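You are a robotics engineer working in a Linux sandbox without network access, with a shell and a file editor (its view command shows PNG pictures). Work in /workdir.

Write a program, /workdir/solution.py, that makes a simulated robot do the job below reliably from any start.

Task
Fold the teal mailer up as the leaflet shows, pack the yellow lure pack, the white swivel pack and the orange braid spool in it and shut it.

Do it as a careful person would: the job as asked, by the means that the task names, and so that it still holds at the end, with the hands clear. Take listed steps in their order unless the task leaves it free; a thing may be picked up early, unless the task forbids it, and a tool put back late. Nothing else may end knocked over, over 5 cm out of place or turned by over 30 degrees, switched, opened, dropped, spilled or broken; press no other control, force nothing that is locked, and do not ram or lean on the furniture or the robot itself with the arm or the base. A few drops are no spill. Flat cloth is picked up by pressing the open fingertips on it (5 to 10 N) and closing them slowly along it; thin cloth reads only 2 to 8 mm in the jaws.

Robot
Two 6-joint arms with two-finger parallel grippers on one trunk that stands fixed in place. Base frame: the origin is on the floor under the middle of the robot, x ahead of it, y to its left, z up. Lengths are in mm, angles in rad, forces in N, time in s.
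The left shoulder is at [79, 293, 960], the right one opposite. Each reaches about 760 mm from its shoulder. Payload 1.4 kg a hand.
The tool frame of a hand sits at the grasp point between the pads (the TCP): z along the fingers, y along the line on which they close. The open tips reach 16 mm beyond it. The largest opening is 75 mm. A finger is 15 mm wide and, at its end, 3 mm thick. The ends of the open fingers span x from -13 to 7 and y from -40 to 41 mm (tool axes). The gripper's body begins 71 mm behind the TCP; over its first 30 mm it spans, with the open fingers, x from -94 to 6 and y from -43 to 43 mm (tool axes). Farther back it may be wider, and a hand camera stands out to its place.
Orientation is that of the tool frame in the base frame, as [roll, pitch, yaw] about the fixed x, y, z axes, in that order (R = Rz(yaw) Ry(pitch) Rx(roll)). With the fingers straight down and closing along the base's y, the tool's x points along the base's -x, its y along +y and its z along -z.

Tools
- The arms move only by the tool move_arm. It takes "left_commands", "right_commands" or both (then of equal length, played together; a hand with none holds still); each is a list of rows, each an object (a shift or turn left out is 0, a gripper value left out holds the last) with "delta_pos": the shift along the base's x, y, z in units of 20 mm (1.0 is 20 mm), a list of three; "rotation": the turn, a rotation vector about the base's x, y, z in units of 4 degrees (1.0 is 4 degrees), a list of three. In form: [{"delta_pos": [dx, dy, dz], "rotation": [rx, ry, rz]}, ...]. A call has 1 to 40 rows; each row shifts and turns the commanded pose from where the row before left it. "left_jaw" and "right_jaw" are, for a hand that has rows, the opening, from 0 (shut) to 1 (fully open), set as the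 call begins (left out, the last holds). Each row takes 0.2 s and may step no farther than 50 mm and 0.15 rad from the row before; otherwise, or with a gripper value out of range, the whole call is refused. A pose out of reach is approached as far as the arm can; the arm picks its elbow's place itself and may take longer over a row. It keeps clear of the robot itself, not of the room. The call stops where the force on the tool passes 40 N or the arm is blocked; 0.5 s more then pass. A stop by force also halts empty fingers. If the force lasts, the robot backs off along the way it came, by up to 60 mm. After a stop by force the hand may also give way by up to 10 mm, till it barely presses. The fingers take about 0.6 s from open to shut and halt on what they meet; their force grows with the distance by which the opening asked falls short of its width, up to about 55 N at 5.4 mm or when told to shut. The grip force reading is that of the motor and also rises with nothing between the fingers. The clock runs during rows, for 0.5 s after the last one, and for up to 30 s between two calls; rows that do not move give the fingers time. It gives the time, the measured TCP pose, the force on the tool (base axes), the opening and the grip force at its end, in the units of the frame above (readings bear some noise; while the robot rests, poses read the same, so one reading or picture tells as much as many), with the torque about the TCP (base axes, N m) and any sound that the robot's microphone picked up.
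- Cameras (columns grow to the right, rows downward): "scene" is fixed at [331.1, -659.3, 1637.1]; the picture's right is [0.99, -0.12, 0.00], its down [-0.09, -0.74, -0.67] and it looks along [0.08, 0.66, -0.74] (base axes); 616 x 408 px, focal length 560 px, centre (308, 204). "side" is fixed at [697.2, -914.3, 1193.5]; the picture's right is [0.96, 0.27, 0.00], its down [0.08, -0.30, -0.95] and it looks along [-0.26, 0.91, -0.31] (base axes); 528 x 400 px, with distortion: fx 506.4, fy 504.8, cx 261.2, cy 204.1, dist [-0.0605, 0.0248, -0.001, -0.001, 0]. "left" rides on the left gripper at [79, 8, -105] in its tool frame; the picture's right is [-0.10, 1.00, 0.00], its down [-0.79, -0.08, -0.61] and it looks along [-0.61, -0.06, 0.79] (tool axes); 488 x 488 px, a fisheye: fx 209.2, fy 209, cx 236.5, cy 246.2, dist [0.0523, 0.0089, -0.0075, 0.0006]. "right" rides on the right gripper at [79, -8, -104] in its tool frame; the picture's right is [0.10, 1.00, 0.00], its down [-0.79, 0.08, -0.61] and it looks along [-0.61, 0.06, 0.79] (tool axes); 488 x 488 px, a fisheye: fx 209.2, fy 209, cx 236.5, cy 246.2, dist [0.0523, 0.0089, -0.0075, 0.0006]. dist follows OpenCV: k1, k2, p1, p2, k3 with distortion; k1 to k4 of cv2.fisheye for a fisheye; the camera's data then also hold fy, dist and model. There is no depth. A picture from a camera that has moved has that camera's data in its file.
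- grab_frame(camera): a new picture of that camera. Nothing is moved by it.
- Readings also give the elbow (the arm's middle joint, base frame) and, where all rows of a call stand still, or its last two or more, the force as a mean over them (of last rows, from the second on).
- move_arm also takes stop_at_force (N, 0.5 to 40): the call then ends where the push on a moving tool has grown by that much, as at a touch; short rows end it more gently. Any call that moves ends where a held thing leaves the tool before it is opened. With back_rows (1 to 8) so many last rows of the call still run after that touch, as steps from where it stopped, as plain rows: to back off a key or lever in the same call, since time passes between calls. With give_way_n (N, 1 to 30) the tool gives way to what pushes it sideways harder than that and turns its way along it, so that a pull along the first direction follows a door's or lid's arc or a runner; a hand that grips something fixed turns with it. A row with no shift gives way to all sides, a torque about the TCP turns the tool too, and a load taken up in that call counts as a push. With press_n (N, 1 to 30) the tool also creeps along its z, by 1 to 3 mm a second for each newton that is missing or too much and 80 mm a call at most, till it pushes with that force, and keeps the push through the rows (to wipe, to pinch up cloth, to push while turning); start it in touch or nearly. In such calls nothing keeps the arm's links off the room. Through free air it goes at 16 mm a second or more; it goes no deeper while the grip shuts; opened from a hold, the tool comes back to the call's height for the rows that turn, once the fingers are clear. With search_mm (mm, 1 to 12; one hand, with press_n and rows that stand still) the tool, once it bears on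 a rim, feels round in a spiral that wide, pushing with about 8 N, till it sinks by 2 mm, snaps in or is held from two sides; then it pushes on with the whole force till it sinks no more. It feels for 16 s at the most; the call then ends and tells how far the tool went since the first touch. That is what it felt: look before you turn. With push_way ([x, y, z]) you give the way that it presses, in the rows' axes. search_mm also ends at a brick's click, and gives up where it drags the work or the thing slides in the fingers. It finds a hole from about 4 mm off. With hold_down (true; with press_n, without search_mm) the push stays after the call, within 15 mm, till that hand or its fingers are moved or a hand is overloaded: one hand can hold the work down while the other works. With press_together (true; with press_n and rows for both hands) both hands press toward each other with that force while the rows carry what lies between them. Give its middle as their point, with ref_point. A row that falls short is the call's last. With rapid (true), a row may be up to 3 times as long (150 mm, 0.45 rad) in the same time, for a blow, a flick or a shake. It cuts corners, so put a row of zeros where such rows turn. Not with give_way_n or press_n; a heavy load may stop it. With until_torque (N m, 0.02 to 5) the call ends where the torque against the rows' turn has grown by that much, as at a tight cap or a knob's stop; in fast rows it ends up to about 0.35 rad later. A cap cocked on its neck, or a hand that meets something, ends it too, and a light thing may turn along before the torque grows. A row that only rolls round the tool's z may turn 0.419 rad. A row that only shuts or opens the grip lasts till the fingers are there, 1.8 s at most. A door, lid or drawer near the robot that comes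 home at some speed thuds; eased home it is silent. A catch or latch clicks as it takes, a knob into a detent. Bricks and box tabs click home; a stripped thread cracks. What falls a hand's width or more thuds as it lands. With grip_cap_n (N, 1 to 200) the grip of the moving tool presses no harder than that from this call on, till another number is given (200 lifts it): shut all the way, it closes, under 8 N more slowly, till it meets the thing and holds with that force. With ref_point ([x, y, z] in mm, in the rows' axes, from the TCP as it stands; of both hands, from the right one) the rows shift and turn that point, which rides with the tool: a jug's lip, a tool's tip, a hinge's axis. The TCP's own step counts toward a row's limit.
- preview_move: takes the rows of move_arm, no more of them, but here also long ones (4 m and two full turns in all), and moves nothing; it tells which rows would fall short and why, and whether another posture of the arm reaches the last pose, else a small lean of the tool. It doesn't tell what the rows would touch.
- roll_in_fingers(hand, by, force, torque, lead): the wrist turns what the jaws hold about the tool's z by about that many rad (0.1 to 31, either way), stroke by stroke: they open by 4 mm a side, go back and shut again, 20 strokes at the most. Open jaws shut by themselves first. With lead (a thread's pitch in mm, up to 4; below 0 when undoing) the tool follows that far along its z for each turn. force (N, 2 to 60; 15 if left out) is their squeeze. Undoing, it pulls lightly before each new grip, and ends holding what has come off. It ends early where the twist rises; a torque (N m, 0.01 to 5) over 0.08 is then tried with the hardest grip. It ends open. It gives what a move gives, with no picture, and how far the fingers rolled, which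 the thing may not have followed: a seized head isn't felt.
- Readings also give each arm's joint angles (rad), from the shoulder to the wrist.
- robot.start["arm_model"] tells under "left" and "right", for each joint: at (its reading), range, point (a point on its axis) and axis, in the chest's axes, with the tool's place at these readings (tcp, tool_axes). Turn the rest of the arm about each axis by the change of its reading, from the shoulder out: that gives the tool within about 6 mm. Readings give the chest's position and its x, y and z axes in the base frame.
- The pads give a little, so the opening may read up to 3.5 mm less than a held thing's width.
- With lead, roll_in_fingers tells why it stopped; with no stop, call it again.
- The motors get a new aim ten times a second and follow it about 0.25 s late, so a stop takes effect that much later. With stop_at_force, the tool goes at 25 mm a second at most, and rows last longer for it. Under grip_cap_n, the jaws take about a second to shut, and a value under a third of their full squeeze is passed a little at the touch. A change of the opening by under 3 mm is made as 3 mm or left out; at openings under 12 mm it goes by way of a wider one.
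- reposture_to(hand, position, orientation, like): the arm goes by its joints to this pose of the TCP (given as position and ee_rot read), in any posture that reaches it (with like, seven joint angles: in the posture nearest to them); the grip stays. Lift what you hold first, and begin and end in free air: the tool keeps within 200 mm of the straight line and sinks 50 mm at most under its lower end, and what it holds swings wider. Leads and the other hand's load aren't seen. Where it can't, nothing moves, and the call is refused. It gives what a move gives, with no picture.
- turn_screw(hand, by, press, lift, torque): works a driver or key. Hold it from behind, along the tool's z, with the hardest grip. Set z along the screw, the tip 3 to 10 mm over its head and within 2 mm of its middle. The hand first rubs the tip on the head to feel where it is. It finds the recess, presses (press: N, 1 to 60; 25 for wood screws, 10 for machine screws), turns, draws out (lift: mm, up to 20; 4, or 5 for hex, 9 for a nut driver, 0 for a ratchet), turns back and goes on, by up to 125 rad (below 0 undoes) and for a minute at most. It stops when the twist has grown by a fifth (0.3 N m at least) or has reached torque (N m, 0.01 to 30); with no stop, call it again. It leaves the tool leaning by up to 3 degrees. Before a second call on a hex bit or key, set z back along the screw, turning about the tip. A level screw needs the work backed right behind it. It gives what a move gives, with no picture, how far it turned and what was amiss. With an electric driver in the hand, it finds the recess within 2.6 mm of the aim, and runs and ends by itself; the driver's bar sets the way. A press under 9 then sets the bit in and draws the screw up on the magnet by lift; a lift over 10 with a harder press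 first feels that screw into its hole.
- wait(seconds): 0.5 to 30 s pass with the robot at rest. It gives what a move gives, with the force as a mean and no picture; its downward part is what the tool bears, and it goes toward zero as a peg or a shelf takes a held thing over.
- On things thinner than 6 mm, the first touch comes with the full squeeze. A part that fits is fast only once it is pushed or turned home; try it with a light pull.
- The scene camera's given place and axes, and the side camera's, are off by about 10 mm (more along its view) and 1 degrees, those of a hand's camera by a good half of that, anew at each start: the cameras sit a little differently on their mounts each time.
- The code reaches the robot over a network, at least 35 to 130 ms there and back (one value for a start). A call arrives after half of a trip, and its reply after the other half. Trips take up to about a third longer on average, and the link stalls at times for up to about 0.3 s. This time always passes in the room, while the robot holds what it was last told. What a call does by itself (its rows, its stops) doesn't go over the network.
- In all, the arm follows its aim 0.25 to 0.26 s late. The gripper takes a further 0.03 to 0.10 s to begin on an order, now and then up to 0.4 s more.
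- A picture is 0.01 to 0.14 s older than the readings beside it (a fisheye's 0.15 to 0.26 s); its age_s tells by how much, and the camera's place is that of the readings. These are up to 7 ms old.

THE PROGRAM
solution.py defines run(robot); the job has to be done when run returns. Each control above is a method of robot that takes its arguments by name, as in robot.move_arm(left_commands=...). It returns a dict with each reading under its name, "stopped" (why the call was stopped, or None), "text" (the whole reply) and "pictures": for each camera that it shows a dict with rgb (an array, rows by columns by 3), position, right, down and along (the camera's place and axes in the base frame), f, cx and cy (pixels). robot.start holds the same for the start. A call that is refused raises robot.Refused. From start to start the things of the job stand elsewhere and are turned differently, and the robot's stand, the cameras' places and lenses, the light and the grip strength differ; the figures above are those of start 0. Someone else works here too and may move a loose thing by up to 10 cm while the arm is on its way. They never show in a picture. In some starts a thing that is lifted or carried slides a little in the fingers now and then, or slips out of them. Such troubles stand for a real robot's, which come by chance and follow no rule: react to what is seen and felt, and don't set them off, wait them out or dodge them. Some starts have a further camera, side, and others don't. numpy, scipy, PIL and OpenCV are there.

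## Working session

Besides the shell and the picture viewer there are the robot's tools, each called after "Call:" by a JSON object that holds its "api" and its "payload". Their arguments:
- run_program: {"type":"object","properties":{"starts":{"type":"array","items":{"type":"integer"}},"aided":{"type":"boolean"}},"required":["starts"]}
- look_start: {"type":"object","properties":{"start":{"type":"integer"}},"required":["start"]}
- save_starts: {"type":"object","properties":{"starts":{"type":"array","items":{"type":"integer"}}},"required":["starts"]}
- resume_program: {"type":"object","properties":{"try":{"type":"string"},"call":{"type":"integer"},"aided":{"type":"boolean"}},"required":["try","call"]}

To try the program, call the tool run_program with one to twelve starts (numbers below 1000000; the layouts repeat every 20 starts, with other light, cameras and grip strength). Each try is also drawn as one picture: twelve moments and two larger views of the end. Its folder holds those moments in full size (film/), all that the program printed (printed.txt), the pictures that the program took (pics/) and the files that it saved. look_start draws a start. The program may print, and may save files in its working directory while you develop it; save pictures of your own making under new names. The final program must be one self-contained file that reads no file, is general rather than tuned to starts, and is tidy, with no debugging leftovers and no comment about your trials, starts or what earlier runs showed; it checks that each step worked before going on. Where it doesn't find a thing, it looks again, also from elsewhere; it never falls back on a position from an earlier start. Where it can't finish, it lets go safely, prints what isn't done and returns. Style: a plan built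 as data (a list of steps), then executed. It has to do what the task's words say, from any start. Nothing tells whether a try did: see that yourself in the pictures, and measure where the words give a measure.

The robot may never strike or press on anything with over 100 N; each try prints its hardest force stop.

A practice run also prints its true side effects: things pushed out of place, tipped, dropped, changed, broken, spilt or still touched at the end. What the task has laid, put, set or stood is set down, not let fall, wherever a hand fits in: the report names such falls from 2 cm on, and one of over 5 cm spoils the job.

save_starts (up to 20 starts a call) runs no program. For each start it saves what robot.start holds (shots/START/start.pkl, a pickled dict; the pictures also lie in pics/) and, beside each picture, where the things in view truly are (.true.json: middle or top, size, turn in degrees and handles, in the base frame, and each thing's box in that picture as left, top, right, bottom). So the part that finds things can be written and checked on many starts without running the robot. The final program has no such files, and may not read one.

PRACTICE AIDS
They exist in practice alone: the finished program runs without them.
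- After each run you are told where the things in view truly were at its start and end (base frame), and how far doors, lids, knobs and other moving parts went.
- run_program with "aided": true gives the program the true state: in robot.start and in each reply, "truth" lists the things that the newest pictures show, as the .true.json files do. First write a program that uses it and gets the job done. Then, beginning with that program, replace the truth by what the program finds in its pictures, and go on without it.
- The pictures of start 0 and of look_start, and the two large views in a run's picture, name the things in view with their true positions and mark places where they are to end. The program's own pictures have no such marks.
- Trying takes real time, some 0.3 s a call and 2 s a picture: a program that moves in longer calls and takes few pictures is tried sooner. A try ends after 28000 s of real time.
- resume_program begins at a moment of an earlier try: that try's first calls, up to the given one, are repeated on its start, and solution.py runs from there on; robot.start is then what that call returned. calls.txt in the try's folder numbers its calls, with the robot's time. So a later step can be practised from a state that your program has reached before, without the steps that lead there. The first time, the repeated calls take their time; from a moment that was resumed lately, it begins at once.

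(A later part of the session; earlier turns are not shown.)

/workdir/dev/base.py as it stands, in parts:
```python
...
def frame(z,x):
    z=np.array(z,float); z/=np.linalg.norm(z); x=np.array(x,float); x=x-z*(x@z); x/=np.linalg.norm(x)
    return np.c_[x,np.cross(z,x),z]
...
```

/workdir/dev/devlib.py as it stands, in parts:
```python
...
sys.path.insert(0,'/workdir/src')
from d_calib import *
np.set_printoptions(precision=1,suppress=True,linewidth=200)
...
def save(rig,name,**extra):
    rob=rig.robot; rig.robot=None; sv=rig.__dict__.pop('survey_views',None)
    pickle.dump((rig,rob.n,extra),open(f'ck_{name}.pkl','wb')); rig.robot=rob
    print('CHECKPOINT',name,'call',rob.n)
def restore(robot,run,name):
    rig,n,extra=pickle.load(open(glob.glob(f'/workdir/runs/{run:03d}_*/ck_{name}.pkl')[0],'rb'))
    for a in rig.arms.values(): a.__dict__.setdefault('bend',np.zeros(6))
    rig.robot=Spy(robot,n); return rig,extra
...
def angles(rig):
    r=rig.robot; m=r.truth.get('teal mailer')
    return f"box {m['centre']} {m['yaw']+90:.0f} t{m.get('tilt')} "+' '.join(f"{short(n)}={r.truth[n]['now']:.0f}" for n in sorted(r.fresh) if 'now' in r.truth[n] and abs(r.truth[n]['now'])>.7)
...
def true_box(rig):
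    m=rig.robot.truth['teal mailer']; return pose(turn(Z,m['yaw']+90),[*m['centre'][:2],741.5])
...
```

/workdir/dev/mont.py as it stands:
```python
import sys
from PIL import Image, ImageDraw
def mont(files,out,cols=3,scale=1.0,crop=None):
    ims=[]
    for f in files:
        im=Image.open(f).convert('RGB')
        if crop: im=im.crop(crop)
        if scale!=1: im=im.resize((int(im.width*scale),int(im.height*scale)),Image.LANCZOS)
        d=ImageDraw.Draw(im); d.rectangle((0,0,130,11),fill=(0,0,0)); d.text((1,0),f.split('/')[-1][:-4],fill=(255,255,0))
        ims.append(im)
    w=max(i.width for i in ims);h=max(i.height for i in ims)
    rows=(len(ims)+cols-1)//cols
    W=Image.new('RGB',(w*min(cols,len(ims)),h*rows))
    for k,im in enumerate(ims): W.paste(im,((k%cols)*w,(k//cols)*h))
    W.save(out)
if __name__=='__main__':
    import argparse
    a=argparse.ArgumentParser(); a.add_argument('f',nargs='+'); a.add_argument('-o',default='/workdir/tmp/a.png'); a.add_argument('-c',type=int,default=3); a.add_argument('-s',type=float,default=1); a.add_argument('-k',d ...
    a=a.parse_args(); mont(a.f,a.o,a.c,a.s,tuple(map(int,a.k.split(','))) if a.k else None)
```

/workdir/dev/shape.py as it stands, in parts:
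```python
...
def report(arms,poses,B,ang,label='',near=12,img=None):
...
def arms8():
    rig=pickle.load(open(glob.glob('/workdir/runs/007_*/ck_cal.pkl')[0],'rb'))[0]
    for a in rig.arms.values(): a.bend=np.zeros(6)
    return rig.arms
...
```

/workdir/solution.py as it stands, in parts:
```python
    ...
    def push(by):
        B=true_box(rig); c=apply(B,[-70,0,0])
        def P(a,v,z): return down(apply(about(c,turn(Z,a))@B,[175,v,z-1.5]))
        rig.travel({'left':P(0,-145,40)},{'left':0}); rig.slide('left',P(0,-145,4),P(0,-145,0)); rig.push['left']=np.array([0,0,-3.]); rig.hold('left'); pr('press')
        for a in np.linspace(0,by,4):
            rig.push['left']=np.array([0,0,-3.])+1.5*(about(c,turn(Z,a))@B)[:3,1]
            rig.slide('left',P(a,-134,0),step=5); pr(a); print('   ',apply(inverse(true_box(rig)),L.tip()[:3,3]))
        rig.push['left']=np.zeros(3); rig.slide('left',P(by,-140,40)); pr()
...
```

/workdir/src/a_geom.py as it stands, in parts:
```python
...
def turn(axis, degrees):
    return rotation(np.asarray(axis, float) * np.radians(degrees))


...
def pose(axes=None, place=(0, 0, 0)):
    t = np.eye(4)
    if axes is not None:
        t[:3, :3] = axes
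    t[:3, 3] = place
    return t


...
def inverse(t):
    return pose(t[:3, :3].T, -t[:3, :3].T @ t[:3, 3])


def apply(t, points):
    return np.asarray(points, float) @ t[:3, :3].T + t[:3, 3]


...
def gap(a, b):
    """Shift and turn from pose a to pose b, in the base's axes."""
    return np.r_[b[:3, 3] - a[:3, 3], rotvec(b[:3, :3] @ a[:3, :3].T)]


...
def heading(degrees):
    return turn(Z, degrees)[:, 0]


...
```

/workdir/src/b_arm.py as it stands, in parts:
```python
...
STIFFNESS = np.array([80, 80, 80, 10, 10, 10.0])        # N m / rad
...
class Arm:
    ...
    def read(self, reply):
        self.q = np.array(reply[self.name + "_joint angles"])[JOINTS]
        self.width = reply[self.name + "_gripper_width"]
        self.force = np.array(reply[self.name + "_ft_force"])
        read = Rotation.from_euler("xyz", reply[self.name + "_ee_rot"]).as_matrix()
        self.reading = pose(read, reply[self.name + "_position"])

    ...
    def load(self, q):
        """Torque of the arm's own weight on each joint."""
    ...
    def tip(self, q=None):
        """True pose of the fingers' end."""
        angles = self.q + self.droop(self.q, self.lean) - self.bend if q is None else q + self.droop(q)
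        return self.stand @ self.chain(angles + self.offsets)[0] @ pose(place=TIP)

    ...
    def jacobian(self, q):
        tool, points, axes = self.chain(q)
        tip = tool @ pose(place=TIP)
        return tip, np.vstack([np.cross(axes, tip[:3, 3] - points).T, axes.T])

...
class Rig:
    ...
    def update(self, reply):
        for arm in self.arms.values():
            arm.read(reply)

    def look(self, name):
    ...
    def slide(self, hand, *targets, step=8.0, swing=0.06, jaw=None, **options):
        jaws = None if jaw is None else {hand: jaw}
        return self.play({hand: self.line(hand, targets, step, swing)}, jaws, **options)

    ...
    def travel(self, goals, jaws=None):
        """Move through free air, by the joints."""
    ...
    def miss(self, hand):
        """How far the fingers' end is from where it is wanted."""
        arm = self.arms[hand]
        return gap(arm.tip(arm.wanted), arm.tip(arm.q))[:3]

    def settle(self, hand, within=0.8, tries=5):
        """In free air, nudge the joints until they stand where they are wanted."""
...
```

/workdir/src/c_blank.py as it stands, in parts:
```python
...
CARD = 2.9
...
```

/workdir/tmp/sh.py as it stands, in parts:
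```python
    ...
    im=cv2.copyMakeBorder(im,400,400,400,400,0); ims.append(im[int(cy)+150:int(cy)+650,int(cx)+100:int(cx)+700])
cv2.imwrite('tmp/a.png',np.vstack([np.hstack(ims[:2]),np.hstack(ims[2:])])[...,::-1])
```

View /workdir/start0/pics/000_scene.png

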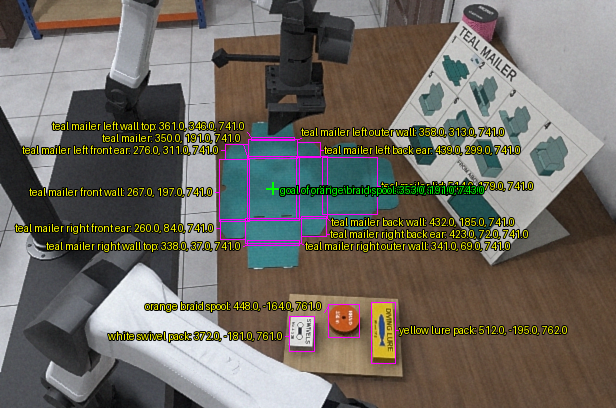

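```bash
cd /workdir; ls runs/024_start8 runs/024_start8/film runs/024_start8/pics | head -80; cat runs/024_start8/printed.txt | tail -12; cat start0/pics/000_scene.json; ls shots/8 shots/8/pics; python3 -c "
import json
for t in json.load(open('shots/8/pics/000_left.true.json')): print(t)
" | head -40
```

```text
runs/024_start8:
calls.txt
ck_turned.pkl
film
film.png
pics
printed.txt
solution.py

runs/024_start8/film:
00_116s.png
01_122s.png
02_132s.png
03_132s.png
04_140s.png
05_149s.png
06_157s.png
07_166s.png
08_175s.png
09_175s.png
10_185s.png
11_187s.png

runs/024_start8/pics:
090_side.json
090_side.png
091_left.json
091_left.png
130_left.json
130_left.png
38.666666666666664 [456.  352.3 739.4] [ 0.5 -1.   4.2] box [295.0, 189.0, 742.0] 81 t0 
    [ 186.5 -133.5   -2.1]
58.0 [381.7 389.2 739.6] [4.5 0.  2.6] box [270.0, 185.0, 742.0] 97 t0 
    [ 189.  -135.7   -1.9]
[380.  393.7 777.7] [-0.2  0.1 -2.1] box [268.0, 185.0, 742.0] 99 t0 
press [264.2 185.5 742.9] [-0.2 -0.2  7.9] box [268.0, 185.0, 741.0] 99 t0 
drag [330.7 170.5 742.4] [-4.5  0.8  7.4] box [319.0, 173.0, 741.0] 103 t0 
drag [392.5 157.9 742.2] [-5.8  1.7  5.7] box [364.0, 164.0, 741.0] 105 t0 
[394.3 157.2 742.3] [-2.4  0.   6.4] box [366.0, 163.0, 741.0] 105 t0 
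[393.2 158.9 779.9] [-0.3 -0.7 -1.1] box [366.0, 164.0, 742.0] 105 t0 
[393.2 158.9 779.9] [-0.3 -0.7 -1.1] box [366.0, 164.0, 742.0] 105 t0 
CHECKPOINT turned call 103
{"position": [331.1, -659.3, 1637.1], "right": [0.9929, -0.1189, 0.0], "down": [-0.0885, -0.7392, -0.6677], "along": [0.0794, 0.663, -0.7444], "f": 560.5, "cx": 308.0, "cy": 204.0, "age_s": 0.061}shots/8:
pics
start.pkl

shots/8/pics:
000_left.json
000_left.png
000_left.true.json
000_right.json
000_right.png
000_right.true.json
000_scene.json
000_scene.png
000_scene.true.json
000_side.json
000_side.png
000_side.true.json
time_s
things
```

```bash
cd /workdir; for r in 020 021 022; do echo == $r; cat runs/${r}_start8/solution.py; cat runs/${r}_start8/printed.txt | cut -c1-170 | tail -32; done
```

```text
== 020
import sys; sys.path.insert(0,'/workdir/dev')
from devlib import *
def run(robot):
    rig,ex=restore(robot,19,'up'); B=ex['B']
    def T(p,along,cam): return B@pose(aim(along,cam),p)
    L=rig.arms['left']; Rr=rig.arms['right']
    def pr(*a): print(*a,(inverse(B)@L.tip())[:3,3],L.force,angles(rig)[28:])
    u=78; al=[0,-.7,-1]
    rig.slide('left',pose(place=[0,0,40])@L.tip(),step=10); rig.slide('left',T([u,155,60],al,-X),jaw=0,step=20,swing=.12,grip_cap_n=200)
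    rig.slide('left',T([u,155,4],al,-X)); rig.settle('left'); rig.look('left')
    def arc(a,r,d,tilt=35):
        a=np.radians(a); return B@pose(turn(X,-tilt)@aim(-Z,-X),[u,89.8+r*np.cos(a)+d*np.sin(a),1.5+r*np.sin(a)-d*np.cos(a)])
    rig.slide('left',T([u,130,4],al,-X),step=4); pr('under')
    last=20
    for goal in (60,90,115,135,160):
        rig.slide('left',*[arc(a,38,3,max(35,min(a-30,60))) for a in range(last,goal+1,5)],step=4); pr('at',goal)
        last=goal-45
        rig.slide('left',*[arc(a,38,3,max(35,min(a-30,60))) for a in range(goal,last-1,-5)],step=8); pr('  off')
    rig.update(rig.robot.wait(seconds=30)); pr('30s')
    rig.update(rig.robot.wait(seconds=30)); pr('60s')
under [ 75.  134.5   3.5] [ 1.5  3.6 -1. ] t0 LBE=19
at 60 [ 75.1 115.8  30.3] [ 2.9  2.6 -1.1] t0 LBE=57
  off [ 77.1 129.2   8.6] [-2.9 -2.   1. ] t0 LBE=30
at 90 [76.1 96.9 33.1] [-2.5 -0.3  0.6] t0 LBE=82
  off [ 74.9 117.6  27. ] [-3.1 -1.7  0.5] t0 LBE=53
at 115 [75.5 79.7 35.6] [ 2.2  2.2 -0.4] t0 LBE=110
  off [ 76.4 105.3  37.1] [ 2.9  1.7 -1.4] t0 LBE=73
at 135 [75.4 68.5 31.1] [ 0.2  1.5 -0.8] t0 LBE=129
  off [77.9 91.1 40. ] [-3.5 -1.8  1.5] t0 LBE=93
at 160 [75.6 57.2 18.4] [0.1 0.5 1.5] t0 LBE=155
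  off [78.4 76.2 38.3] [-3.4 -1.4  0.8] t0 LBE=114
30s [79.  77.3 38. ] [-1.8 -1.1  0.7] t0 LBE=112
60s [78.5 77.8 36.7] [-1.4 -0.5  1.2] t0 LBE=112
== 021
import sys; sys.path.insert(0,'/workdir/dev')
from devlib import *
def run(robot):
    rig,ex=restore(robot,19,'up'); B=ex['B']
    def T(p,along,cam): return B@pose(aim(along,cam),p)
    L=rig.arms['left']; Rr=rig.arms['right']
    def pr(*a): print(*a,(inverse(B)@L.tip())[:3,3],L.force,angles(rig)[28:])
    u=78; al=[0,-.7,-1]
    rig.slide('left',pose(place=[0,0,40])@L.tip(),step=10); rig.slide('left',T([u,155,60],al,-X),jaw=0,step=20,swing=.12,grip_cap_n=200)
    rig.slide('left',T([u,155,4],al,-X)); rig.settle('left'); rig.look('left')
    def arc(a,r,d,tilt=35):
        a=np.radians(a); return B@pose(turn(X,-tilt)@aim(-Z,-X),[u,89.8+r*np.cos(a)+d*np.sin(a),1.5+r*np.sin(a)-d*np.cos(a)])
    rig.slide('left',T([u,130,4],al,-X),step=4); pr('under')
    last=20
    for goal,t in ((90,0),(90,20),(115,0),(115,20),(135,0),(150,0),(165,0),(165,20)):
        rig.slide('left',*[arc(a,38,3,max(35,min(a-30,60))) for a in range(last,goal+1,5)],step=4)
        if t: rig.update(rig.robot.wait(seconds=t))
        a0=rig.robot.truth['left back ear']['now']
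        last=goal-70
        rig.slide('left',*[arc(a,38,3,max(35,min(a-30,60))) for a in range(goal,last-1,-5)],step=8); print(goal,t,a0,rig.robot.truth['left back ear']['now'])
    for k in range(3): rig.update(rig.robot.wait(seconds=30)); print(rig.robot.truth['left back ear']['now'])
under [ 77.1 135.    2.9] [ 3.4  3.9 -0.5] t0 LBE=18
90 0 80.2 41.3
90 20 84.5 48.9
115 0 110.2 56.3
115 20 112.0 65.9
135 0 131.8 71.6
150 0 145.0 84.9
165 0 158.3 97.7
165 20 162.2 99.0
97.4
97.4
97.3
== 022
import sys; sys.path.insert(0,'/workdir/dev')
from devlib import *
def run(robot):
    rig,ex=restore(robot,12,'above'); B=ex['B']
    def T(p,along,cam): return B@pose(aim(along,cam),p)
    L=rig.arms['left']; Rr=rig.arms['right']
    def pr(*a): print(*a,(inverse(B)@L.tip())[:3,3],L.width,L.force,angles(rig)[28:])
    rig.slide('left',T([-119,50,70],-Z,Y),step=20)
    def H(a,w,p):
        ax=turn(X,a)@aim(-Z,-X); return B@pose(ax,np.array(p)+turn(X,a)@[0,w/2,0])
    for p,angs in (((78,70,3),(0,3,6,10)),((0,146,3),(0,3,6,10,15,20,25,30))):
        rig.travel({'left':pose(place=[0,0,50])@H(-2.3,75,p)},{'left':75}); rig.slide('left',pose(place=[0,0,8])@H(-2.3,75,p)); rig.settle('left'); rig.look('left'); rig.slide('left',H(-2.3,75,p))
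        rig.push['left']=np.array([0,0,-20.]); rig.hold('left')
        rig.hold('left',rows=14,jaws={'left':0},grip_cap_n=8); pr('grip')
        for a in angs:
            rig.slide('left',H(a,L.width,p)); pr(a)
            if L.width<35: return
        rig.update(rig.robot.wait(seconds=30)); pr('30s')
        w=L.width
        rig.hold('left',rows=2,jaws={'left':75}); rig.push['left']=np.zeros(3); pr('open')
        rig.slide('left',pose(place=[0,0,40])@H(a,75,p),step=4); pr()
        rig.update(rig.robot.wait(seconds=20)); pr('20s')
grip [ 79.  108.5  -1.8] 72.6 [-0.9  0.3 21.3] t0 
0 [ 78.9 106.4  -1.5] 67.3 [-1.7  1.9 15.7] t0 
3 [ 79.2 106.    0.1] 67.3 [-1.1  3.  19. ] t0 LBE=4
6 [ 79.6 105.6   2. ] 66.9 [-0.8  2.8 19.8] t0 LBE=8
10 [ 79.2 103.8   4.1] 66.5 [-0.8  3.6 20.2] t0 LBE=14
30s [ 79.2 104.1   4.5] 66.1 [-0.1  2.3 19.2] t0 LBE=15
open [ 78.8 107.5   5.3] 74.5 [-0.6  3.8 19.3] t0 LBE=2
[ 78.8 108.7  49.8] 74.9 [ 0.2  0.3 -1.5] t0 LBE=2
20s [ 80.2 109.3  52.4] 74.9 [ 0.6 -0.5 -1.8] t0 LBE=2
grip [  0.6 184.4  -0.7] 73.0 [ 0.1  1.5 20.5] t0 LBE=2
0 [ -0.5 180.4  -0.6] 65.4 [ 1.2  3.4 16. ] t0 LBE=2 LWT=1
3 [ -0.9 180.4   1.2] 63.5 [ 0.8  2.8 16.5] t0 LBE=2 LIW=2 LWT=3
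6 [  0.1 179.9   3.4] 63.1 [ 0.6  3.4 16.5] t0 LBE=2 LIW=4 LWT=4
10 [ -0.3 178.9   5.5] 63.1 [ 1.4  3.  16.9] t0 LBE=2 LIW=7 LWT=6
15 [  0.1 177.8   8.4] 62.7 [-1.2  4.1 19. ] t0 LBE=2 LIW=10 LWT=9
20 [  0.4 176.6  10.7] 62.7 [-0.3  3.8 18.7] t0 LBE=2 LIW=12 LWT=12
25 [  0.7 177.   12.8] 59.7 [-0.2  4.1 18.2] t0 LBE=2 LIW=15 LWT=14
30 [  0.8 175.2  14.5] 59.3 [-0.5  4.4 19.8] t0 LBE=2 LIW=21 LWT=14
30s [  0.6 176.   14.5] 57.0 [-0.5  4.  19.5] t0 LBE=2 LIW=31 LWT=4
open [  0.4 182.1  19.6] 73.3 [-0.3  4.2 20.6] t0 LBE=2 LIW=14 LWT=1
[  0.3 182.1  63.6] 74.9 [ 0.5 -0.4 -0.9] t0 LBE=2 LIW=14 LWT=1
20s [  2.4 182.1  65.6] 74.9 [ 0.1 -2.1 -1.4] t0 LBE=2 LIW=14 LWT=1
```

```bash
cd /workdir; cat > src/e_fold.py <<'EOF'
from d_calib import *
# ---------------------------------------------------------------- moves on the card


def finger(place, azimuth, elevation, camera):
    """Fingers' end at a place, the hand lying toward the azimuth at that elevation."""
    e = np.radians(elevation)
    return pose(aim(-np.cos(e) * heading(azimuth) - np.sin(e) * Z, camera), place)


def above(target, height):
    return pose(place=height * Z) @ target


def behind(target, distance):
    return target @ pose(place=-distance * Z)


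def crease_frame(outward, distance, along=0.0):
    """Frame on a crease of the flat blank: x toward the flap, y along the crease."""
    return pose(turn(Z, outward)) @ pose(place=(distance, along, 0))


def on_flap(angle, radius, off):
    """A point off the outer face of a flap that stands at this angle, in its crease's frame."""
    return turn(-Y, angle) @ [radius, 0, -off]


def press(rig, hand, target, force):
    """Set the shut fingers down at the target and bear on it."""
    rig.slide(hand, above(target, 5), step=15)
    rig.slide(hand, target)
    rig.push[hand] = -force * Z
    rig.hold(hand, rows=2)


def let_up(rig, hand, height):
    arm = rig.arms[hand]
    rig.push[hand] = np.zeros(3)
    rig.slide(hand, above(arm.tip(arm.wanted), height), step=12)


def start_flap(rig, hand, crease, length, angle, force, grip, camera):
    """Give a flat flap its first bend: one finger stands behind the crease, the other
    squeezes the flap's edge and tips it up."""
    arm = rig.arms[hand]

    def straddle(tilt, width):
        lean = turn(-Y, tilt)
        foot = np.array([length + 4 - OPENING, 0, CARD / 2])
        return crease @ pose(lean @ aim(-Z, camera), foot + lean @ [width / 2, 0, 0])

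    rig.travel({hand: above(straddle(-2.3, OPENING), 40)}, {hand: OPENING})
    rig.slide(hand, above(straddle(-2.3, OPENING), 8))
    rig.settle(hand)
    rig.slide(hand, straddle(-2.3, OPENING))
    rig.push[hand] = -force * Z
    rig.hold(hand)
    rig.hold(hand, rows=14, jaws={hand: 0}, grip_cap_n=grip)
    for tilt in [0, 3, 6, *range(10, angle + 1, 5)]:
        rig.slide(hand, straddle(tilt, arm.width))
        rig.log(tilt)
        if arm.width < length - 10:
            break
    else:
        rig.update(rig.robot.wait(seconds=10))
    rig.log('held')
    rig.hold(hand, rows=2, jaws={hand: OPENING}, grip_cap_n=200)
    let_up(rig, hand, 45)
EOF
python3 - <<'EOF'
import re
s=open('/workdir/dev/devlib.py').read()
s=s.replace("from d_calib import *","from e_fold import *")
s+='''
def _log(rig,*a,hands=None):
    if not getattr(rig,'verbose',True): return
    B=true_box(rig); out=[]
    for h in hands or getattr(rig,'watch',('left',)):
        A=rig.arms[h]; out.append(f"{h[0]}{apply(inverse(B),A.tip()[:3,3])} m{B[:3,:3].T@rig.miss(h)} w{A.width:.0f} f{(B[:3,:3].T@A.force).round()}")
    print(*a,*out,angles(rig))
Rig.log=_log
'''
open('/workdir/dev/devlib.py','w').write(s)
EOF
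cat > tmp/pa.py <<'EOF'
import sys; sys.path.insert(0,'/workdir/dev')
from shape import *
A=arms8()
B=pose(turn(Z,105),[366,164,741.5]); img=[]
T=lambda *a: B@finger(*a)
hold=(T([0,0,3],170,35,Y),0)
report(A,{'right':hold,'left':(T([234,0,2],0,90,Y),75)},B,{},'sq')
report(A,{'right':hold,'left':(T([234,0,2],180,60,Y),60)},B,{},'sq')
for az in (0,15,-15):
    report(A,{'right':hold,'left':(T([262,0,0],az,35,heading(az+90)),0)},B,{'tuck':12},'scoop')
    report(A,{'right':hold,'left':(T([210,0,120],az,25,heading(az+90)),0)},B,{'back':28,'lid':18,'tuck':15},'up')
    report(A,{'right':hold,'left':(T([80,0,36],az,30,heading(az+90)),0)},B,{'back':60,'lid':8,'tuck':15},'60')
report(A,{'right':(T([-45,0,1.5],170,33,Y),0),'left':(T([17,0,26],0,50,Y),0)},B,{'back':150,'lid':-5,'tuck':12},'150',img=img)
cv2.imwrite('tmp/a.png',np.vstack(img))
EOF
python3 tmp/pa.py
```

```text
sq: r[j4 0.81 el 1.5] tab 10 | l[j2 0.86 el 2.2] tab 29 PLAT 51 | hands 182
sq: r[j4 0.81 el 1.5] tab 10 | l[j2 0.92 el 2.1] tab 5 PLAT 67 | hands 148
scoop: r[j4 0.81 el 1.5] tab 10 | l[j3 0.39 el 1.6] tab 5 tuck=3 | hands 258
up: r[j4 0.81 el 1.5] tab 10 | l[j3 0.09 el 1.7] tab 113 PLAT 57 | hands 238
60: r[j4 0.81 el 1.5] tab 10 | l[j4 0.51 el 2.1] tab 40 PLAT 62 back=5 lid=6 | hands 84
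scoop: r[j4 0.81 el 1.5] tab 10 | l[j3 0.66 el 1.9] tab 5 PLAT 46 tuck=8 | hands 257
up: r[j4 0.81 el 1.5] tab 10 | l[j3 0.38 el 2.0] tab 119 PLAT 22 | hands 236
60: r[j4 0.81 el 1.5] tab 10 | l[j4 0.52 el 2.5] tab 40 PLAT 39 back=9 lid=7 | hands 82
scoop: r[j4 0.81 el 1.5] tab 10 | l[j3 0.19 el 1.4] tab 5 tuck=1 | hands 257
up: r[j4 0.81 el 1.5] tab 10 | left UNREACHABLE tab 119 | hands 237
60: r[j4 0.81 el 1.5] tab 10 | l[j4 0.58 el 1.8] tab 40 back=2 lid=2 right wing=0 | hands 83
150: r[j4 0.72 el 1.6] tab 7 lid=10 tuck=2 | l[j2 0.82 el 2.2] tab 34 | hands 63
```

```bash
cd /workdir; cat > solution.py <<'EOF'
import sys; sys.path.insert(0,'/workdir/dev')
from devlib import *
def run(robot):
    rig,ex=restore(robot,24,'turned'); rig.look('left'); B=true_box(rig); L=rig.arms['left']
    T=lambda *a: B@finger(*a)
    rig.slide('left',above(L.tip(),50),step=20)
    start_flap(rig,'left',B@crease_frame(0,216),51.5,25,22,9,Y)
    rig.log('set'); rig.look('left'); B=true_box(rig)
    rig.travel({'left':T([290,0,60],0,35,Y)},{'left':0})
    h=T([0,0,3.5],170,35,Y)
    rig.travel({'right':above(h,60)},{'right':0}); press(rig,'right',h,16); rig.log('hold',hands=['right'])
    rig.slide('left',T([280,0,2],0,35,Y)); rig.settle('left'); rig.look('left'); rig.log('pre')
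    save(rig,'scoop')
    rig.slide('left',T([250,0,2],0,35,Y),step=5); rig.log('under')
    C=B@crease_frame(0,54)
    for a,r,e in ((10,190,33),(20,180,30),(30,160,28),(40,120,28),(50,80,28),(55,48,28),(70,45,30),(90,45,35),(110,45,35)):
        rig.slide('left',C@finger(on_flap(a,r,3),0,e,Y),step=6); rig.log(a,r)
    rig.look('left'); rig.look('side')
EOF
```

```text
(no output)
```

Call:
{"api": "resume_program", "payload": {"try": "024_start8", "call": 103, "aided": true}}

```text
start 8: the program ran to its end; ended at 263 s after 45 calls; force stops 0; side effects: order is still touched; order back is still touched; picture: runs/025_start8/film.png
truly, at the start (base frame, mm): teal mailer middle [347.0, 160.0, 741.0], turned -90.0 degrees; yellow lure pack middle [494.0, -191.0, 762.0], turned -89.0 degrees; teal mailer inside top [351.0, 160.0, 743.0], turned -90.0 degrees; white swivel pack middle [354.0, -203.0, 761.0], turned -89.0 degrees; orange braid spool middle [426.0, -172.0, 761.0], turned -89.0 degrees; teal mailer right inner wall middle [348.0, -27.0, 741.0], turned to 0.0 degrees (shut 90.0, open 0.0); teal mailer front wall middle [264.0, 160.0, 741.0], turned to 0.0 degrees (shut 90.0, open 0.0); teal mailer right wall top middle [348.0, 5.0, 741.0], turned to 0.0 degrees (shut 90.0, open 0.0); order board middle [426.0, -192.0, 746.0], turned -89.0 degrees; teal mailer right front ear middle [266.0, 46.0, 741.0], turned to -0.0 degrees (shut 90.0, open 0.0); teal mailer right outer wall middle [348.0, 37.0, 741.0], turned to -0.0 degrees (shut 90.0, open 0.0); teal mailer back wall middle [430.0, 160.0, 741.0], turned to -0.0 degrees (shut 90.0, open 0.0); teal mailer left front ear middle [265.0, 273.0, 741.0], turned to -0.0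 degrees (shut 90.0, open 0.0); teal mailer left outer wall middle [347.0, 282.0, 741.0], turned to -0.0 degrees (shut 90.0, open 0.0); teal mailer right back ear middle [429.0, 47.0, 741.0], turned to 0.0 degrees (shut 90.0, open 0.0); teal mailer left wall top middle [346.0, 315.0, 741.0], turned to 0.0 degrees (shut 90.0, open 0.0)
truly, at the end (base frame, mm): teal mailer middle [368.0, 160.0, 741.0], turned 12.0 degrees; yellow lure pack middle [494.0, -191.0, 762.0], turned -89.0 degrees; teal mailer inside top [367.0, 164.0, 743.0], turned 12.0 degrees; white swivel pack middle [354.0, -203.0, 761.0], turned -89.0 degrees; orange braid spool middle [426.0, -172.0, 761.0], turned -89.0 degrees; teal mailer back wall middle [356.0, 214.0, 771.0], turned to 87.5 degrees (shut 90.0, open 0.0); teal mailer lid middle [356.0, 213.0, 852.0], turned to 4.8 degrees (shut 90.0, open 0.0); teal mailer front wall middle [385.0, 79.0, 742.0], turned to 0.4 degrees (shut 90.0, open 0.0); teal mailer left back ear middle [245.0, 189.0, 769.0], turned to 0.2 degrees (shut 90.0, open 0.0); teal mailer right back ear middle [467.0, 239.0, 769.0], turned to 0.1 degrees (shut 90.0, open 0.0); teal mailer left outer wall middle [248.0, 134.0, 742.0], turned to 0.8 degrees (shut 90.0, open 0.0); teal mailer left lid wing middle [255.0, 191.0, 852.0], turned to 0.7 degrees (shut 90.0, open 0.0); teal mailer right lid wing middle [457.0, 236.0, 852.0], turned to 0.2 degrees (shut 90.0, open 0.0); teal mailer right outer wall middle [487.0, 187.0, 742.0], turned to 0.1 degrees (shut 90.0, open 0.0); teal mailer left front ear middle [274.0, 56.0, 742.0], turned to 0.0 degrees (shut 90.0, open 0.0); teal mailer right front ear middle [496.0, 105.0, 742.0], turned to 0.2 degrees (shut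 90.0, open 0.0)
truly, parts that move: teal mailer right inner wall turns from 90 (shut) to 0 (open) degrees: 0 at the start, 0 to 0 on the way, 0 at the end; teal mailer front wall turns from 90 (shut) to 0 (open) degrees: 0 at the start, 0 to 0.4 on the way, 0.4 at the end; teal mailer right wall top turns from 90 (shut) to 0 (open) degrees: 0 at the start, 0 to 0 on the way, 0 at the end; teal mailer right front ear turns from 90 (shut) to 0 (open) degrees: -0 at the start, -0 to 0.2 on the way, 0.2 at the end; teal mailer right outer wall turns from 90 (shut) to 0 (open) degrees: -0 at the start, -0 to 0.1 on the way, 0.1 at the end; teal mailer back wall turns from 90 (shut) to 0 (open) degrees: -0 at the start, -0.1 to 87.5 on the way, 87.5 at the end; teal mailer left front ear turns from 90 (shut) to 0 (open) degrees: -0 at the start, -0 to -0 on the way, 0 at the end; teal mailer left outer wall turns from 90 (shut) to 0 (open) degrees: -0 at the start, -0.2 to 0.9 on the way, 0.8 at the end
0 l[232.2  -2.8   0.3] m[ 2.4 -2.  -2.2] w69 f[ 4. -2. 17.] box [365.0, 166.0, 742.0] 105 t0 tuck=2
3 l[231.5  -2.8   1.8] m[ 2.  -1.8 -2.5] w69 f[ 5. -1. 19.] box [365.0, 166.0, 742.0] 105 t0 tuck=6
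6 l[230.7  -3.1   3.7] m[ 1.3 -2.1 -2.4] w69 f[ 5. -1. 19.] box [365.0, 166.0, 742.0] 105 t0 tuck=10
10 l[229.8  -3.3   6.1] m[ 0.9 -2.5 -2.4] w68 f[ 6.  3. 17.] box [365.0, 166.0, 742.0] 105 t0 tuck=15
15 l[228.9  -3.    8.8] m[ 0.8 -1.9 -3. ] w68 f[ 6.  1. 22.] box [365.0, 166.0, 742.0] 105 t0 tuck=22
20 l[227.3  -3.7  11.7] m[ 0.4 -2.7 -2.9] w67 f[ 6.  1. 22.] box [365.0, 166.0, 742.0] 105 t0 tuck=29
25 l[225.2  -3.5  14.2] m[-0.3 -2.8 -3. ] w66 f[ 4.  1. 22.] box [365.0, 166.0, 742.0] 105 t0 tuck=36
held l[225.7  -3.2  14.4] m[ 0.2 -2.4 -2.8] w65 f[ 4.  1. 21.] box [365.0, 166.0, 742.0] 105 t0 tuck=36
set l[227.2  -4.4  61.2] m[ 0.1 -3.8  1. ] w75 f[-0.  0. -0.] box [365.0, 164.0, 742.0] 105 t0 tuck=17
hold r[0.2 1.  1.1] m[ 0.7  4.4 -7.4] w0 f[-3.  2. 19.] box [365.0, 165.0, 741.0] 105 t0 tuck=17
pre l[278.1   1.4   2.6] m[-1.4  1.   0.9] w0 f[-1. -0. -1.] box [365.0, 165.0, 741.0] 105 t0 tuck=17
CHECKPOINT scoop call 136
under l[251.3   5.    1. ] m[ 1.6  4.2 -0.6] w0 f[ 3. -0. -2.] box [365.0, 165.0, 741.0] 105 t0 lid=1 tuck=19
10 190 l[247.    4.3  25.5] m[ 5.6  3.7 -4.2] w0 f[ 3. -1. -2.] box [365.0, 165.0, 741.0] 105 t0 B=4 lid=4 tuck=20
20 180 l[230.9   2.6  53.6] m[ 7.   2.  -4.7] w0 f[ 4. -1. -0.] box [365.0, 165.0, 741.0] 105 t0 B=8 lid=9 tuck=25
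30 160 l[199.2   4.8  69.5] m[ 5.4  4.2 -7.6] w0 f[ 4.  0. -2.] box [365.0, 165.0, 741.0] 105 t0 B=19 lid=12 tuck=19
40 120 l[154.1   4.3  69.1] m[ 6.4  3.9 -5.4] w0 f[ 3. -1. -2.] box [365.0, 165.0, 741.0] 105 t0 B=27 lid=17 tuck=18
50 80 l[115.6   2.9  53.7] m[ 7.   2.8 -5.2] w0 f[ 5. -0.  1.] box [365.0, 164.0, 741.0] 105 t0 B=39 lid=14 tuck=19
55 48 l[100.7  -4.   39.6] m[12.4 -6.3  2. ] w0 f[10.  2.  6.] box [367.0, 161.0, 741.0] 104 t0 B=43 LOW=1 lid=10 tuck=18
70 45 l[90.7 -7.  44.9] m[ 13.4 -11.5   3.7] w0 f[11.  3.  5.] box [368.0, 160.0, 741.0] 103 t0 B=53 LOW=1 lid=2 tuck=18
90 45 l[70.4  1.1 39. ] m[ 8.3 -3.9 -5.9] w0 f[ 5. -2. -2.] box [368.0, 160.0, 741.0] 102 t0 B=70 LOW=1 lid=5 tuck=18
110 45 l[57.   2.1 36.7] m[10.5 -2.  -6.6] w0 f[ 5. -2. -0.] box [368.0, 160.0, 741.0] 102 t0 B=87 LOW=1 lid=5
```

```bash
cd /workdir; ls runs/025_start8/pics runs/025_start8/film; python3 dev/mont.py runs/025_start8/pics/*.png -c 3 -s 0.9
```

```text
runs/025_start8/film:
00_116s.png
01_122s.png
02_140s.png
03_149s.png
04_157s.png
05_175s.png
06_185s.png
07_206s.png
08_223s.png
09_235s.png
10_262s.png
11_263s.png

runs/025_start8/pics:
131_left.json
131_left.png
132_left.json
132_left.png
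155_left.json
155_left.png
168_left.json
168_left.png
181_left.json
181_left.png
182_side.json
182_side.png
```

View /workdir/tmp/a.png

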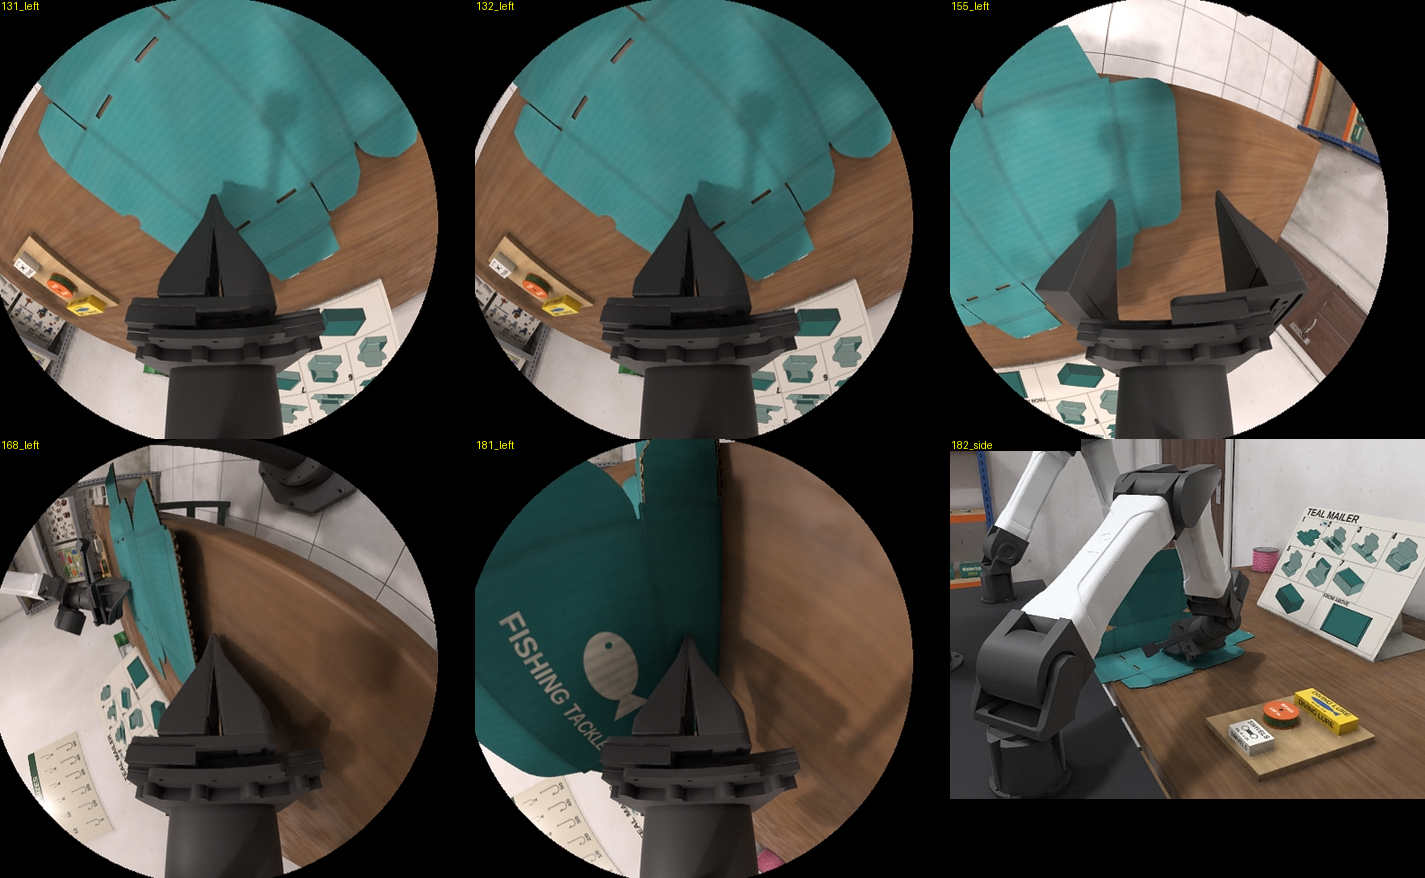

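```bash
cd /workdir; python3 - <<'EOF'
s=open('src/b_arm.py').read()
s=s.replace("return gap(arm.tip(arm.wanted), arm.tip(arm.q))[:3]","return gap(arm.tip(arm.wanted + arm.bend), arm.tip(arm.q))[:3]")
s+='''
    def insist(self, hand, way, most, within=0.7, tries=8):
        """Push harder along a way, up to a force, until the fingers' end is as far as wanted."""
        arm = self.arms[hand]
        levers = arm.jacobian(arm.q)[1][:3].T @ way
        stiffness = 1e3 / (levers**2 / STIFFNESS).sum()
        for _ in range(tries):
            short, spare = -self.miss(hand) @ way, most - self.push[hand] @ way
            if short < within or spare < 0.05:
                break
            self.push[hand] = self.push[hand] + way * min(stiffness * short + 0.15, spare)
            self.hold(hand)
        return -self.miss(hand) @ way
'''
open('src/b_arm.py','w').write(s)
EOF
cat > solution.py <<'EOF'
import sys; sys.path.insert(0,'/workdir/dev')
from devlib import *
def run(robot):
    rig,ex=restore(robot,25,'scoop'); rig.look('left'); B=true_box(rig); L=rig.arms['left']
    T=lambda *a: B@finger(*a)
    let_up(rig,'right',10); press(rig,'right',T([-25,0,3.5],170,35,Y),18)
    rig.slide('left',T([250,0,2],0,35,Y),step=5); rig.log('under')
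    C=B@crease_frame(0,54)
    def go(a,r,e,m=200):
        n=C[:3,:3]@turn(-Y,a)@Z; rig.push['left']=n*m/r
        rig.slide('left',C@finger(on_flap(a,r,3.5),0,e,Y),step=6); rig.log(a,r); return n
    for p in ((10,190,33),(22,175,30),(35,150,28),(48,110,28),(60,72,28),(90,70,35),(120,70,45),(140,70,50),(148,70,55)): n=go(*p)
    print(rig.insist('left',n,12),rig.push['left']); rig.log('ins')
    rig.look('left'); rig.look('side'); rig.look('right')
    rig.update(rig.robot.wait(seconds=20)); rig.log('20s')
    for p in ((120,70,45,100),(90,70,35,0),(60,80,30,0)): go(*p)
    let_up(rig,'right',70)
    rig.look('left'); rig.look('right'); rig.log('end')
    save(rig,'back')
EOF
```

```text
(no output)
```

Call:
{"api": "resume_program", "payload": {"try": "025_start8", "call": 136, "aided": true}}

```text
start 8: the program ran to its end; ended at 300 s after 27 calls; force stops 0; side effects: none; picture: runs/026_start8/film.png
truly, at the start (base frame, mm): teal mailer middle [347.0, 160.0, 741.0], turned -90.0 degrees; yellow lure pack middle [494.0, -191.0, 762.0], turned -89.0 degrees; teal mailer inside top [351.0, 160.0, 743.0], turned -90.0 degrees; white swivel pack middle [354.0, -203.0, 761.0], turned -89.0 degrees; orange braid spool middle [426.0, -172.0, 761.0], turned -89.0 degrees; teal mailer right inner wall middle [348.0, -27.0, 741.0], turned to 0.0 degrees (shut 90.0, open 0.0); teal mailer front wall middle [264.0, 160.0, 741.0], turned to 0.0 degrees (shut 90.0, open 0.0); teal mailer right wall top middle [348.0, 5.0, 741.0], turned to 0.0 degrees (shut 90.0, open 0.0); order board middle [426.0, -192.0, 746.0], turned -89.0 degrees; teal mailer right front ear middle [266.0, 46.0, 741.0], turned to -0.0 degrees (shut 90.0, open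 0.0); teal mailer right outer wall middle [348.0, 37.0, 741.0], turned to -0.0 degrees (shut 90.0, open 0.0); teal mailer back wall middle [430.0, 160.0, 741.0], turned to -0.0 degrees (shut 90.0, open 0.0); teal mailer left front ear middle [265.0, 273.0, 741.0], turned to -0.0 degrees (shut 90.0, open 0.0); teal mailer left outer wall middle [347.0, 282.0, 741.0], turned to -0.0 degrees (shut 90.0, open 0.0); teal mailer right back ear middle [429.0, 47.0, 741.0], turned to 0.0 degrees (shut 90.0, open 0.0); teal mailer left wall top middle [346.0, 315.0, 741.0], turned to 0.0 degrees (shut 90.0, open 0.0)
truly, at the end (base frame, mm): teal mailer middle [364.0, 164.0, 741.0], turned 15.0 degrees; yellow lure pack middle [494.0, -191.0, 762.0], turned -89.0 degrees; teal mailer inside top [363.0, 168.0, 743.0], turned 15.0 degrees; white swivel pack middle [354.0, -203.0, 761.0], turned -89.0 degrees; orange braid spool middle [426.0, -172.0, 761.0], turned -89.0 degrees; teal mailer lid middle [352.0, 209.0, 851.0], turned to 14.0 degrees (shut 90.0, open 0.0); teal mailer back wall middle [350.0, 217.0, 771.0], turned to 87.2 degrees (shut 90.0, open 0.0); teal mailer front wall middle [386.0, 84.0, 742.0], turned to 0.1 degrees (shut 90.0, open 0.0); teal mailer tuck flap middle [358.0, 188.0, 925.0], turned to 14.1 degrees (shut 90.0, open 0.0); teal mailer right lid wing middle [452.0, 235.0, 851.0], turned to 0.2 degrees (shut 90.0, open 0.0); teal mailer left lid wing middle [253.0, 181.0, 851.0], turned to 0.6 degrees (shut 90.0, open 0.0); teal mailer right back ear middle [458.0, 251.0, 769.0], turned to -9.8 degrees (shut 90.0, open 0.0); teal mailer left back ear middle [240.0, 191.0, 769.0], turned to -9.8 degrees (shut 90.0, open 0.0); teal mailer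 right front ear middle [495.0, 115.0, 742.0], turned to 0.1 degrees (shut 90.0, open 0.0); teal mailer left front ear middle [276.0, 55.0, 742.0], turned to 0.0 degrees (shut 90.0, open 0.0); teal mailer right outer wall middle [483.0, 196.0, 742.0], turned to 0.0 degrees (shut 90.0, open 0.0)
truly, parts that move: teal mailer right inner wall turns from 90 (shut) to 0 (open) degrees: 0 at the start, 0 to 0 on the way, 0 at the end; teal mailer front wall turns from 90 (shut) to 0 (open) degrees: 0 at the start, 0 to 0.1 on the way, 0.1 at the end; teal mailer right wall top turns from 90 (shut) to 0 (open) degrees: 0 at the start, 0 to 0 on the way, 0 at the end; teal mailer right front ear turns from 90 (shut) to 0 (open) degrees: -0 at the start, -0 to 0.1 on the way, 0.1 at the end; teal mailer right outer wall turns from 90 (shut) to 0 (open) degrees: -0 at the start, -0 to -0 on the way, 0 at the end; teal mailer back wall turns from 90 (shut) to 0 (open) degrees: -0 at the start, -0.1 to 144.5 on the way, 87.2 at the end; teal mailer left front ear turns from 90 (shut) to 0 (open) degrees: -0 at the start, -0 to -0 on the way, 0 at the end; teal mailer left outer wall turns from 90 (shut) to 0 (open) degrees: -0 at the start, -0 to 0.1 on the way, 0 at the end
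under l[252.7   4.5   0.6] m[ 1.   4.2 -1. ] w0 f[ 3. -2. -2.] box [365.0, 164.0, 741.0] 105 t0 lid=1 tuck=18
10 190 l[246.2   4.   29.4] m[2.7 3.8 0.3] w0 f[ 3. -1. -2.] box [365.0, 164.0, 741.0] 105 t0 B=4 lid=5 tuck=21
22 175 l[222.3   3.1  60.5] m[ 2.9  3.  -1.4] w0 f[ 3. -1. -2.] box [365.0, 164.0, 741.0] 105 t0 B=12 lid=10 tuck=22
35 150 l[190.3   4.7  83.2] m[9.7 4.7 0.3] w0 f[ 9. -0.  1.] box [365.0, 164.0, 741.0] 105 t0 B=22 lid=16 tuck=19
48 110 l[132.7   4.5  81.4] m[0.8 4.7 2.4] w0 f[ 3. -1. -1.] box [365.0, 164.0, 741.0] 105 t0 B=20 lid=51 tuck=18
60 72 l[96.2  5.1 60.8] m[1.4 5.5 0.6] w0 f[ 5. -2. -2.] box [365.0, 164.0, 741.0] 105 t0 B=46 lid=44 tuck=18
90 70 l[55.7  3.  74.3] m[-3.3  3.5  4.4] w0 f[ 3. -1. -0.] box [365.0, 164.0, 741.0] 105 t0 B=80 lid=39 tuck=18
120 70 l[19.4  2.5 66.7] m[-4.2  2.9  4.5] w0 f[2. 1. 2.] box [365.0, 164.0, 741.0] 105 t0 B=109 lid=38 tuck=18
140 70 l[ 0.3  2.5 54.5] m[-3.9  3.2  6.4] w0 f[3. 2. 6.] box [365.0, 164.0, 741.0] 105 t0 B=130 lid=18 tuck=16
148 70 l[-4.5  2.2 50.5] m[-2.4  3.  10. ] w0 f[6. 1. 9.] box [365.0, 164.0, 741.0] 105 t0 B=137 LBE=-3 lid=10 RBE=-3 tuck=14
2.728840145598106 [  1.6  -6.1 -10.2]
ins l[-7.5  2.2 47.1] m[-5.4  3.   6.6] w0 f[ 5.  0. 12.] box [365.0, 164.0, 741.0] 105 t0 B=142 LBE=-14 lid=3 RBE=-14 tuck=14
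20s l[-9.   1.8 45.3] m[-7.   2.6  4.8] w0 f[ 5.  1. 10.] box [365.0, 164.0, 741.0] 105 t0 B=144 LBE=-23 lid=-1 RBE=-23 tuck=14
120 70 l[22.6  1.1 60.8] m[ 0.2  0.9 -1.1] w0 f[-0. -2. -2.] box [365.0, 164.0, 741.0] 105 t0 B=116 LBE=-10 lid=14 RBE=-10 tuck=14
90 70 l[59.   0.4 68.5] m[ 1.1  0.4 -1.5] w0 f[-2.  1.  1.] box [365.0, 164.0, 741.0] 105 t0 B=87 LBE=-10 lid=14 RBE=-10 tuck=14
60 80 l[97.8  0.3 66.6] m[ 0.3  0.4 -1. ] w0 f[-1.  1.  1.] box [365.0, 164.0, 741.0] 105 t0 B=87 LBE=-10 lid=14 RBE=-10
end l[98.   0.  67.2] m[ 0.8  1.  -0.4] w0 f[-1.  2.  1.] box [364.0, 164.0, 741.0] 105 t0 B=87 LBE=-10 lid=14 RBE=-10 tuck=14
CHECKPOINT back call 163
```

```bash
cd /workdir; cat > tmp/pa.py <<'EOF'
import sys; sys.path.insert(0,'/workdir/dev')
from shape import *
A=arms8()
B=pose(turn(Z,105),[366,164,741.5]); img=[]
T=lambda *a: B@finger(*a)
report(A,{'left':(T([-78,25,2],0,90,Y),75)},B,{},'sq')
report(A,{'left':(T([-72,25,14],0,65,Y),65)},B,{},'sq')
a={'back':87,'lid':3,'tuck':15}
for v,az,e in ((40,90,90),(40,180,85),(55,100,80),(65,90,70)):
  h=(T([10,v,2],az,e,Y),0)
  report(A,{'left':h,'right':(T([-108,-35,0],175,38,Y),0)},B,dict(a,front=12),'fscoop')
  report(A,{'left':h,'right':(T([-17,-35,28],175,40,Y),0)},B,dict(a,front=144),'f150',img=img)
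cv2.imwrite('tmp/a.png',np.vstack(img[1:3]))
EOF
python3 tmp/pa.py
```

```text
sq: l[j3 0.86 el 1.7] tab 30 |
sq: l[j2 0.95 el 2.1] tab 22 |
fscoop: l[j2 0.98 el 2.1] tab 16 lid=3 tuck=0 | r[j4 0.68 el 1.3] tab 7 front=5 | hands 112
f150: l[j2 0.98 el 2.1] tab 16 front=7 lid=3 tuck=0 | r[j4 0.79 el 1.1] tab 35 | hands 17
fscoop: l[j3 0.95 el 2.0] tab 16 lid=10 tuck=8 | r[j4 0.68 el 1.3] tab 7 front=5 | hands 100
f150: l[j3 0.95 el 2.0] tab 16 front=4 lid=10 tuck=8 | r[j4 0.79 el 1.1] tab 35 | hands 9
fscoop: l[j2 0.79 el 2.3] tab 19 PLAT 35 lid=5 tuck=0 left wing=6 | r[j4 0.68 el 1.3] tab 7 front=5 | hands 114
f150: l[j2 0.79 el 2.3] tab 19 PLAT 35 front=5 lid=5 tuck=0 left wing=6 | r[j4 0.79 el 1.1] tab 35 | hands 19
fscoop: l[j2 0.60 el 2.5] tab 21 PLAT 5 lid=3 tuck=2 left wing=3 | r[j4 0.68 el 1.3] tab 7 front=5 | hands 123
f150: l[j2 0.60 el 2.5] tab 21 PLAT 5 front=5 lid=3 tuck=2 left front ear=10 left wing=3 | r[j4 0.79 el 1.1] tab 35 | hands 37
```

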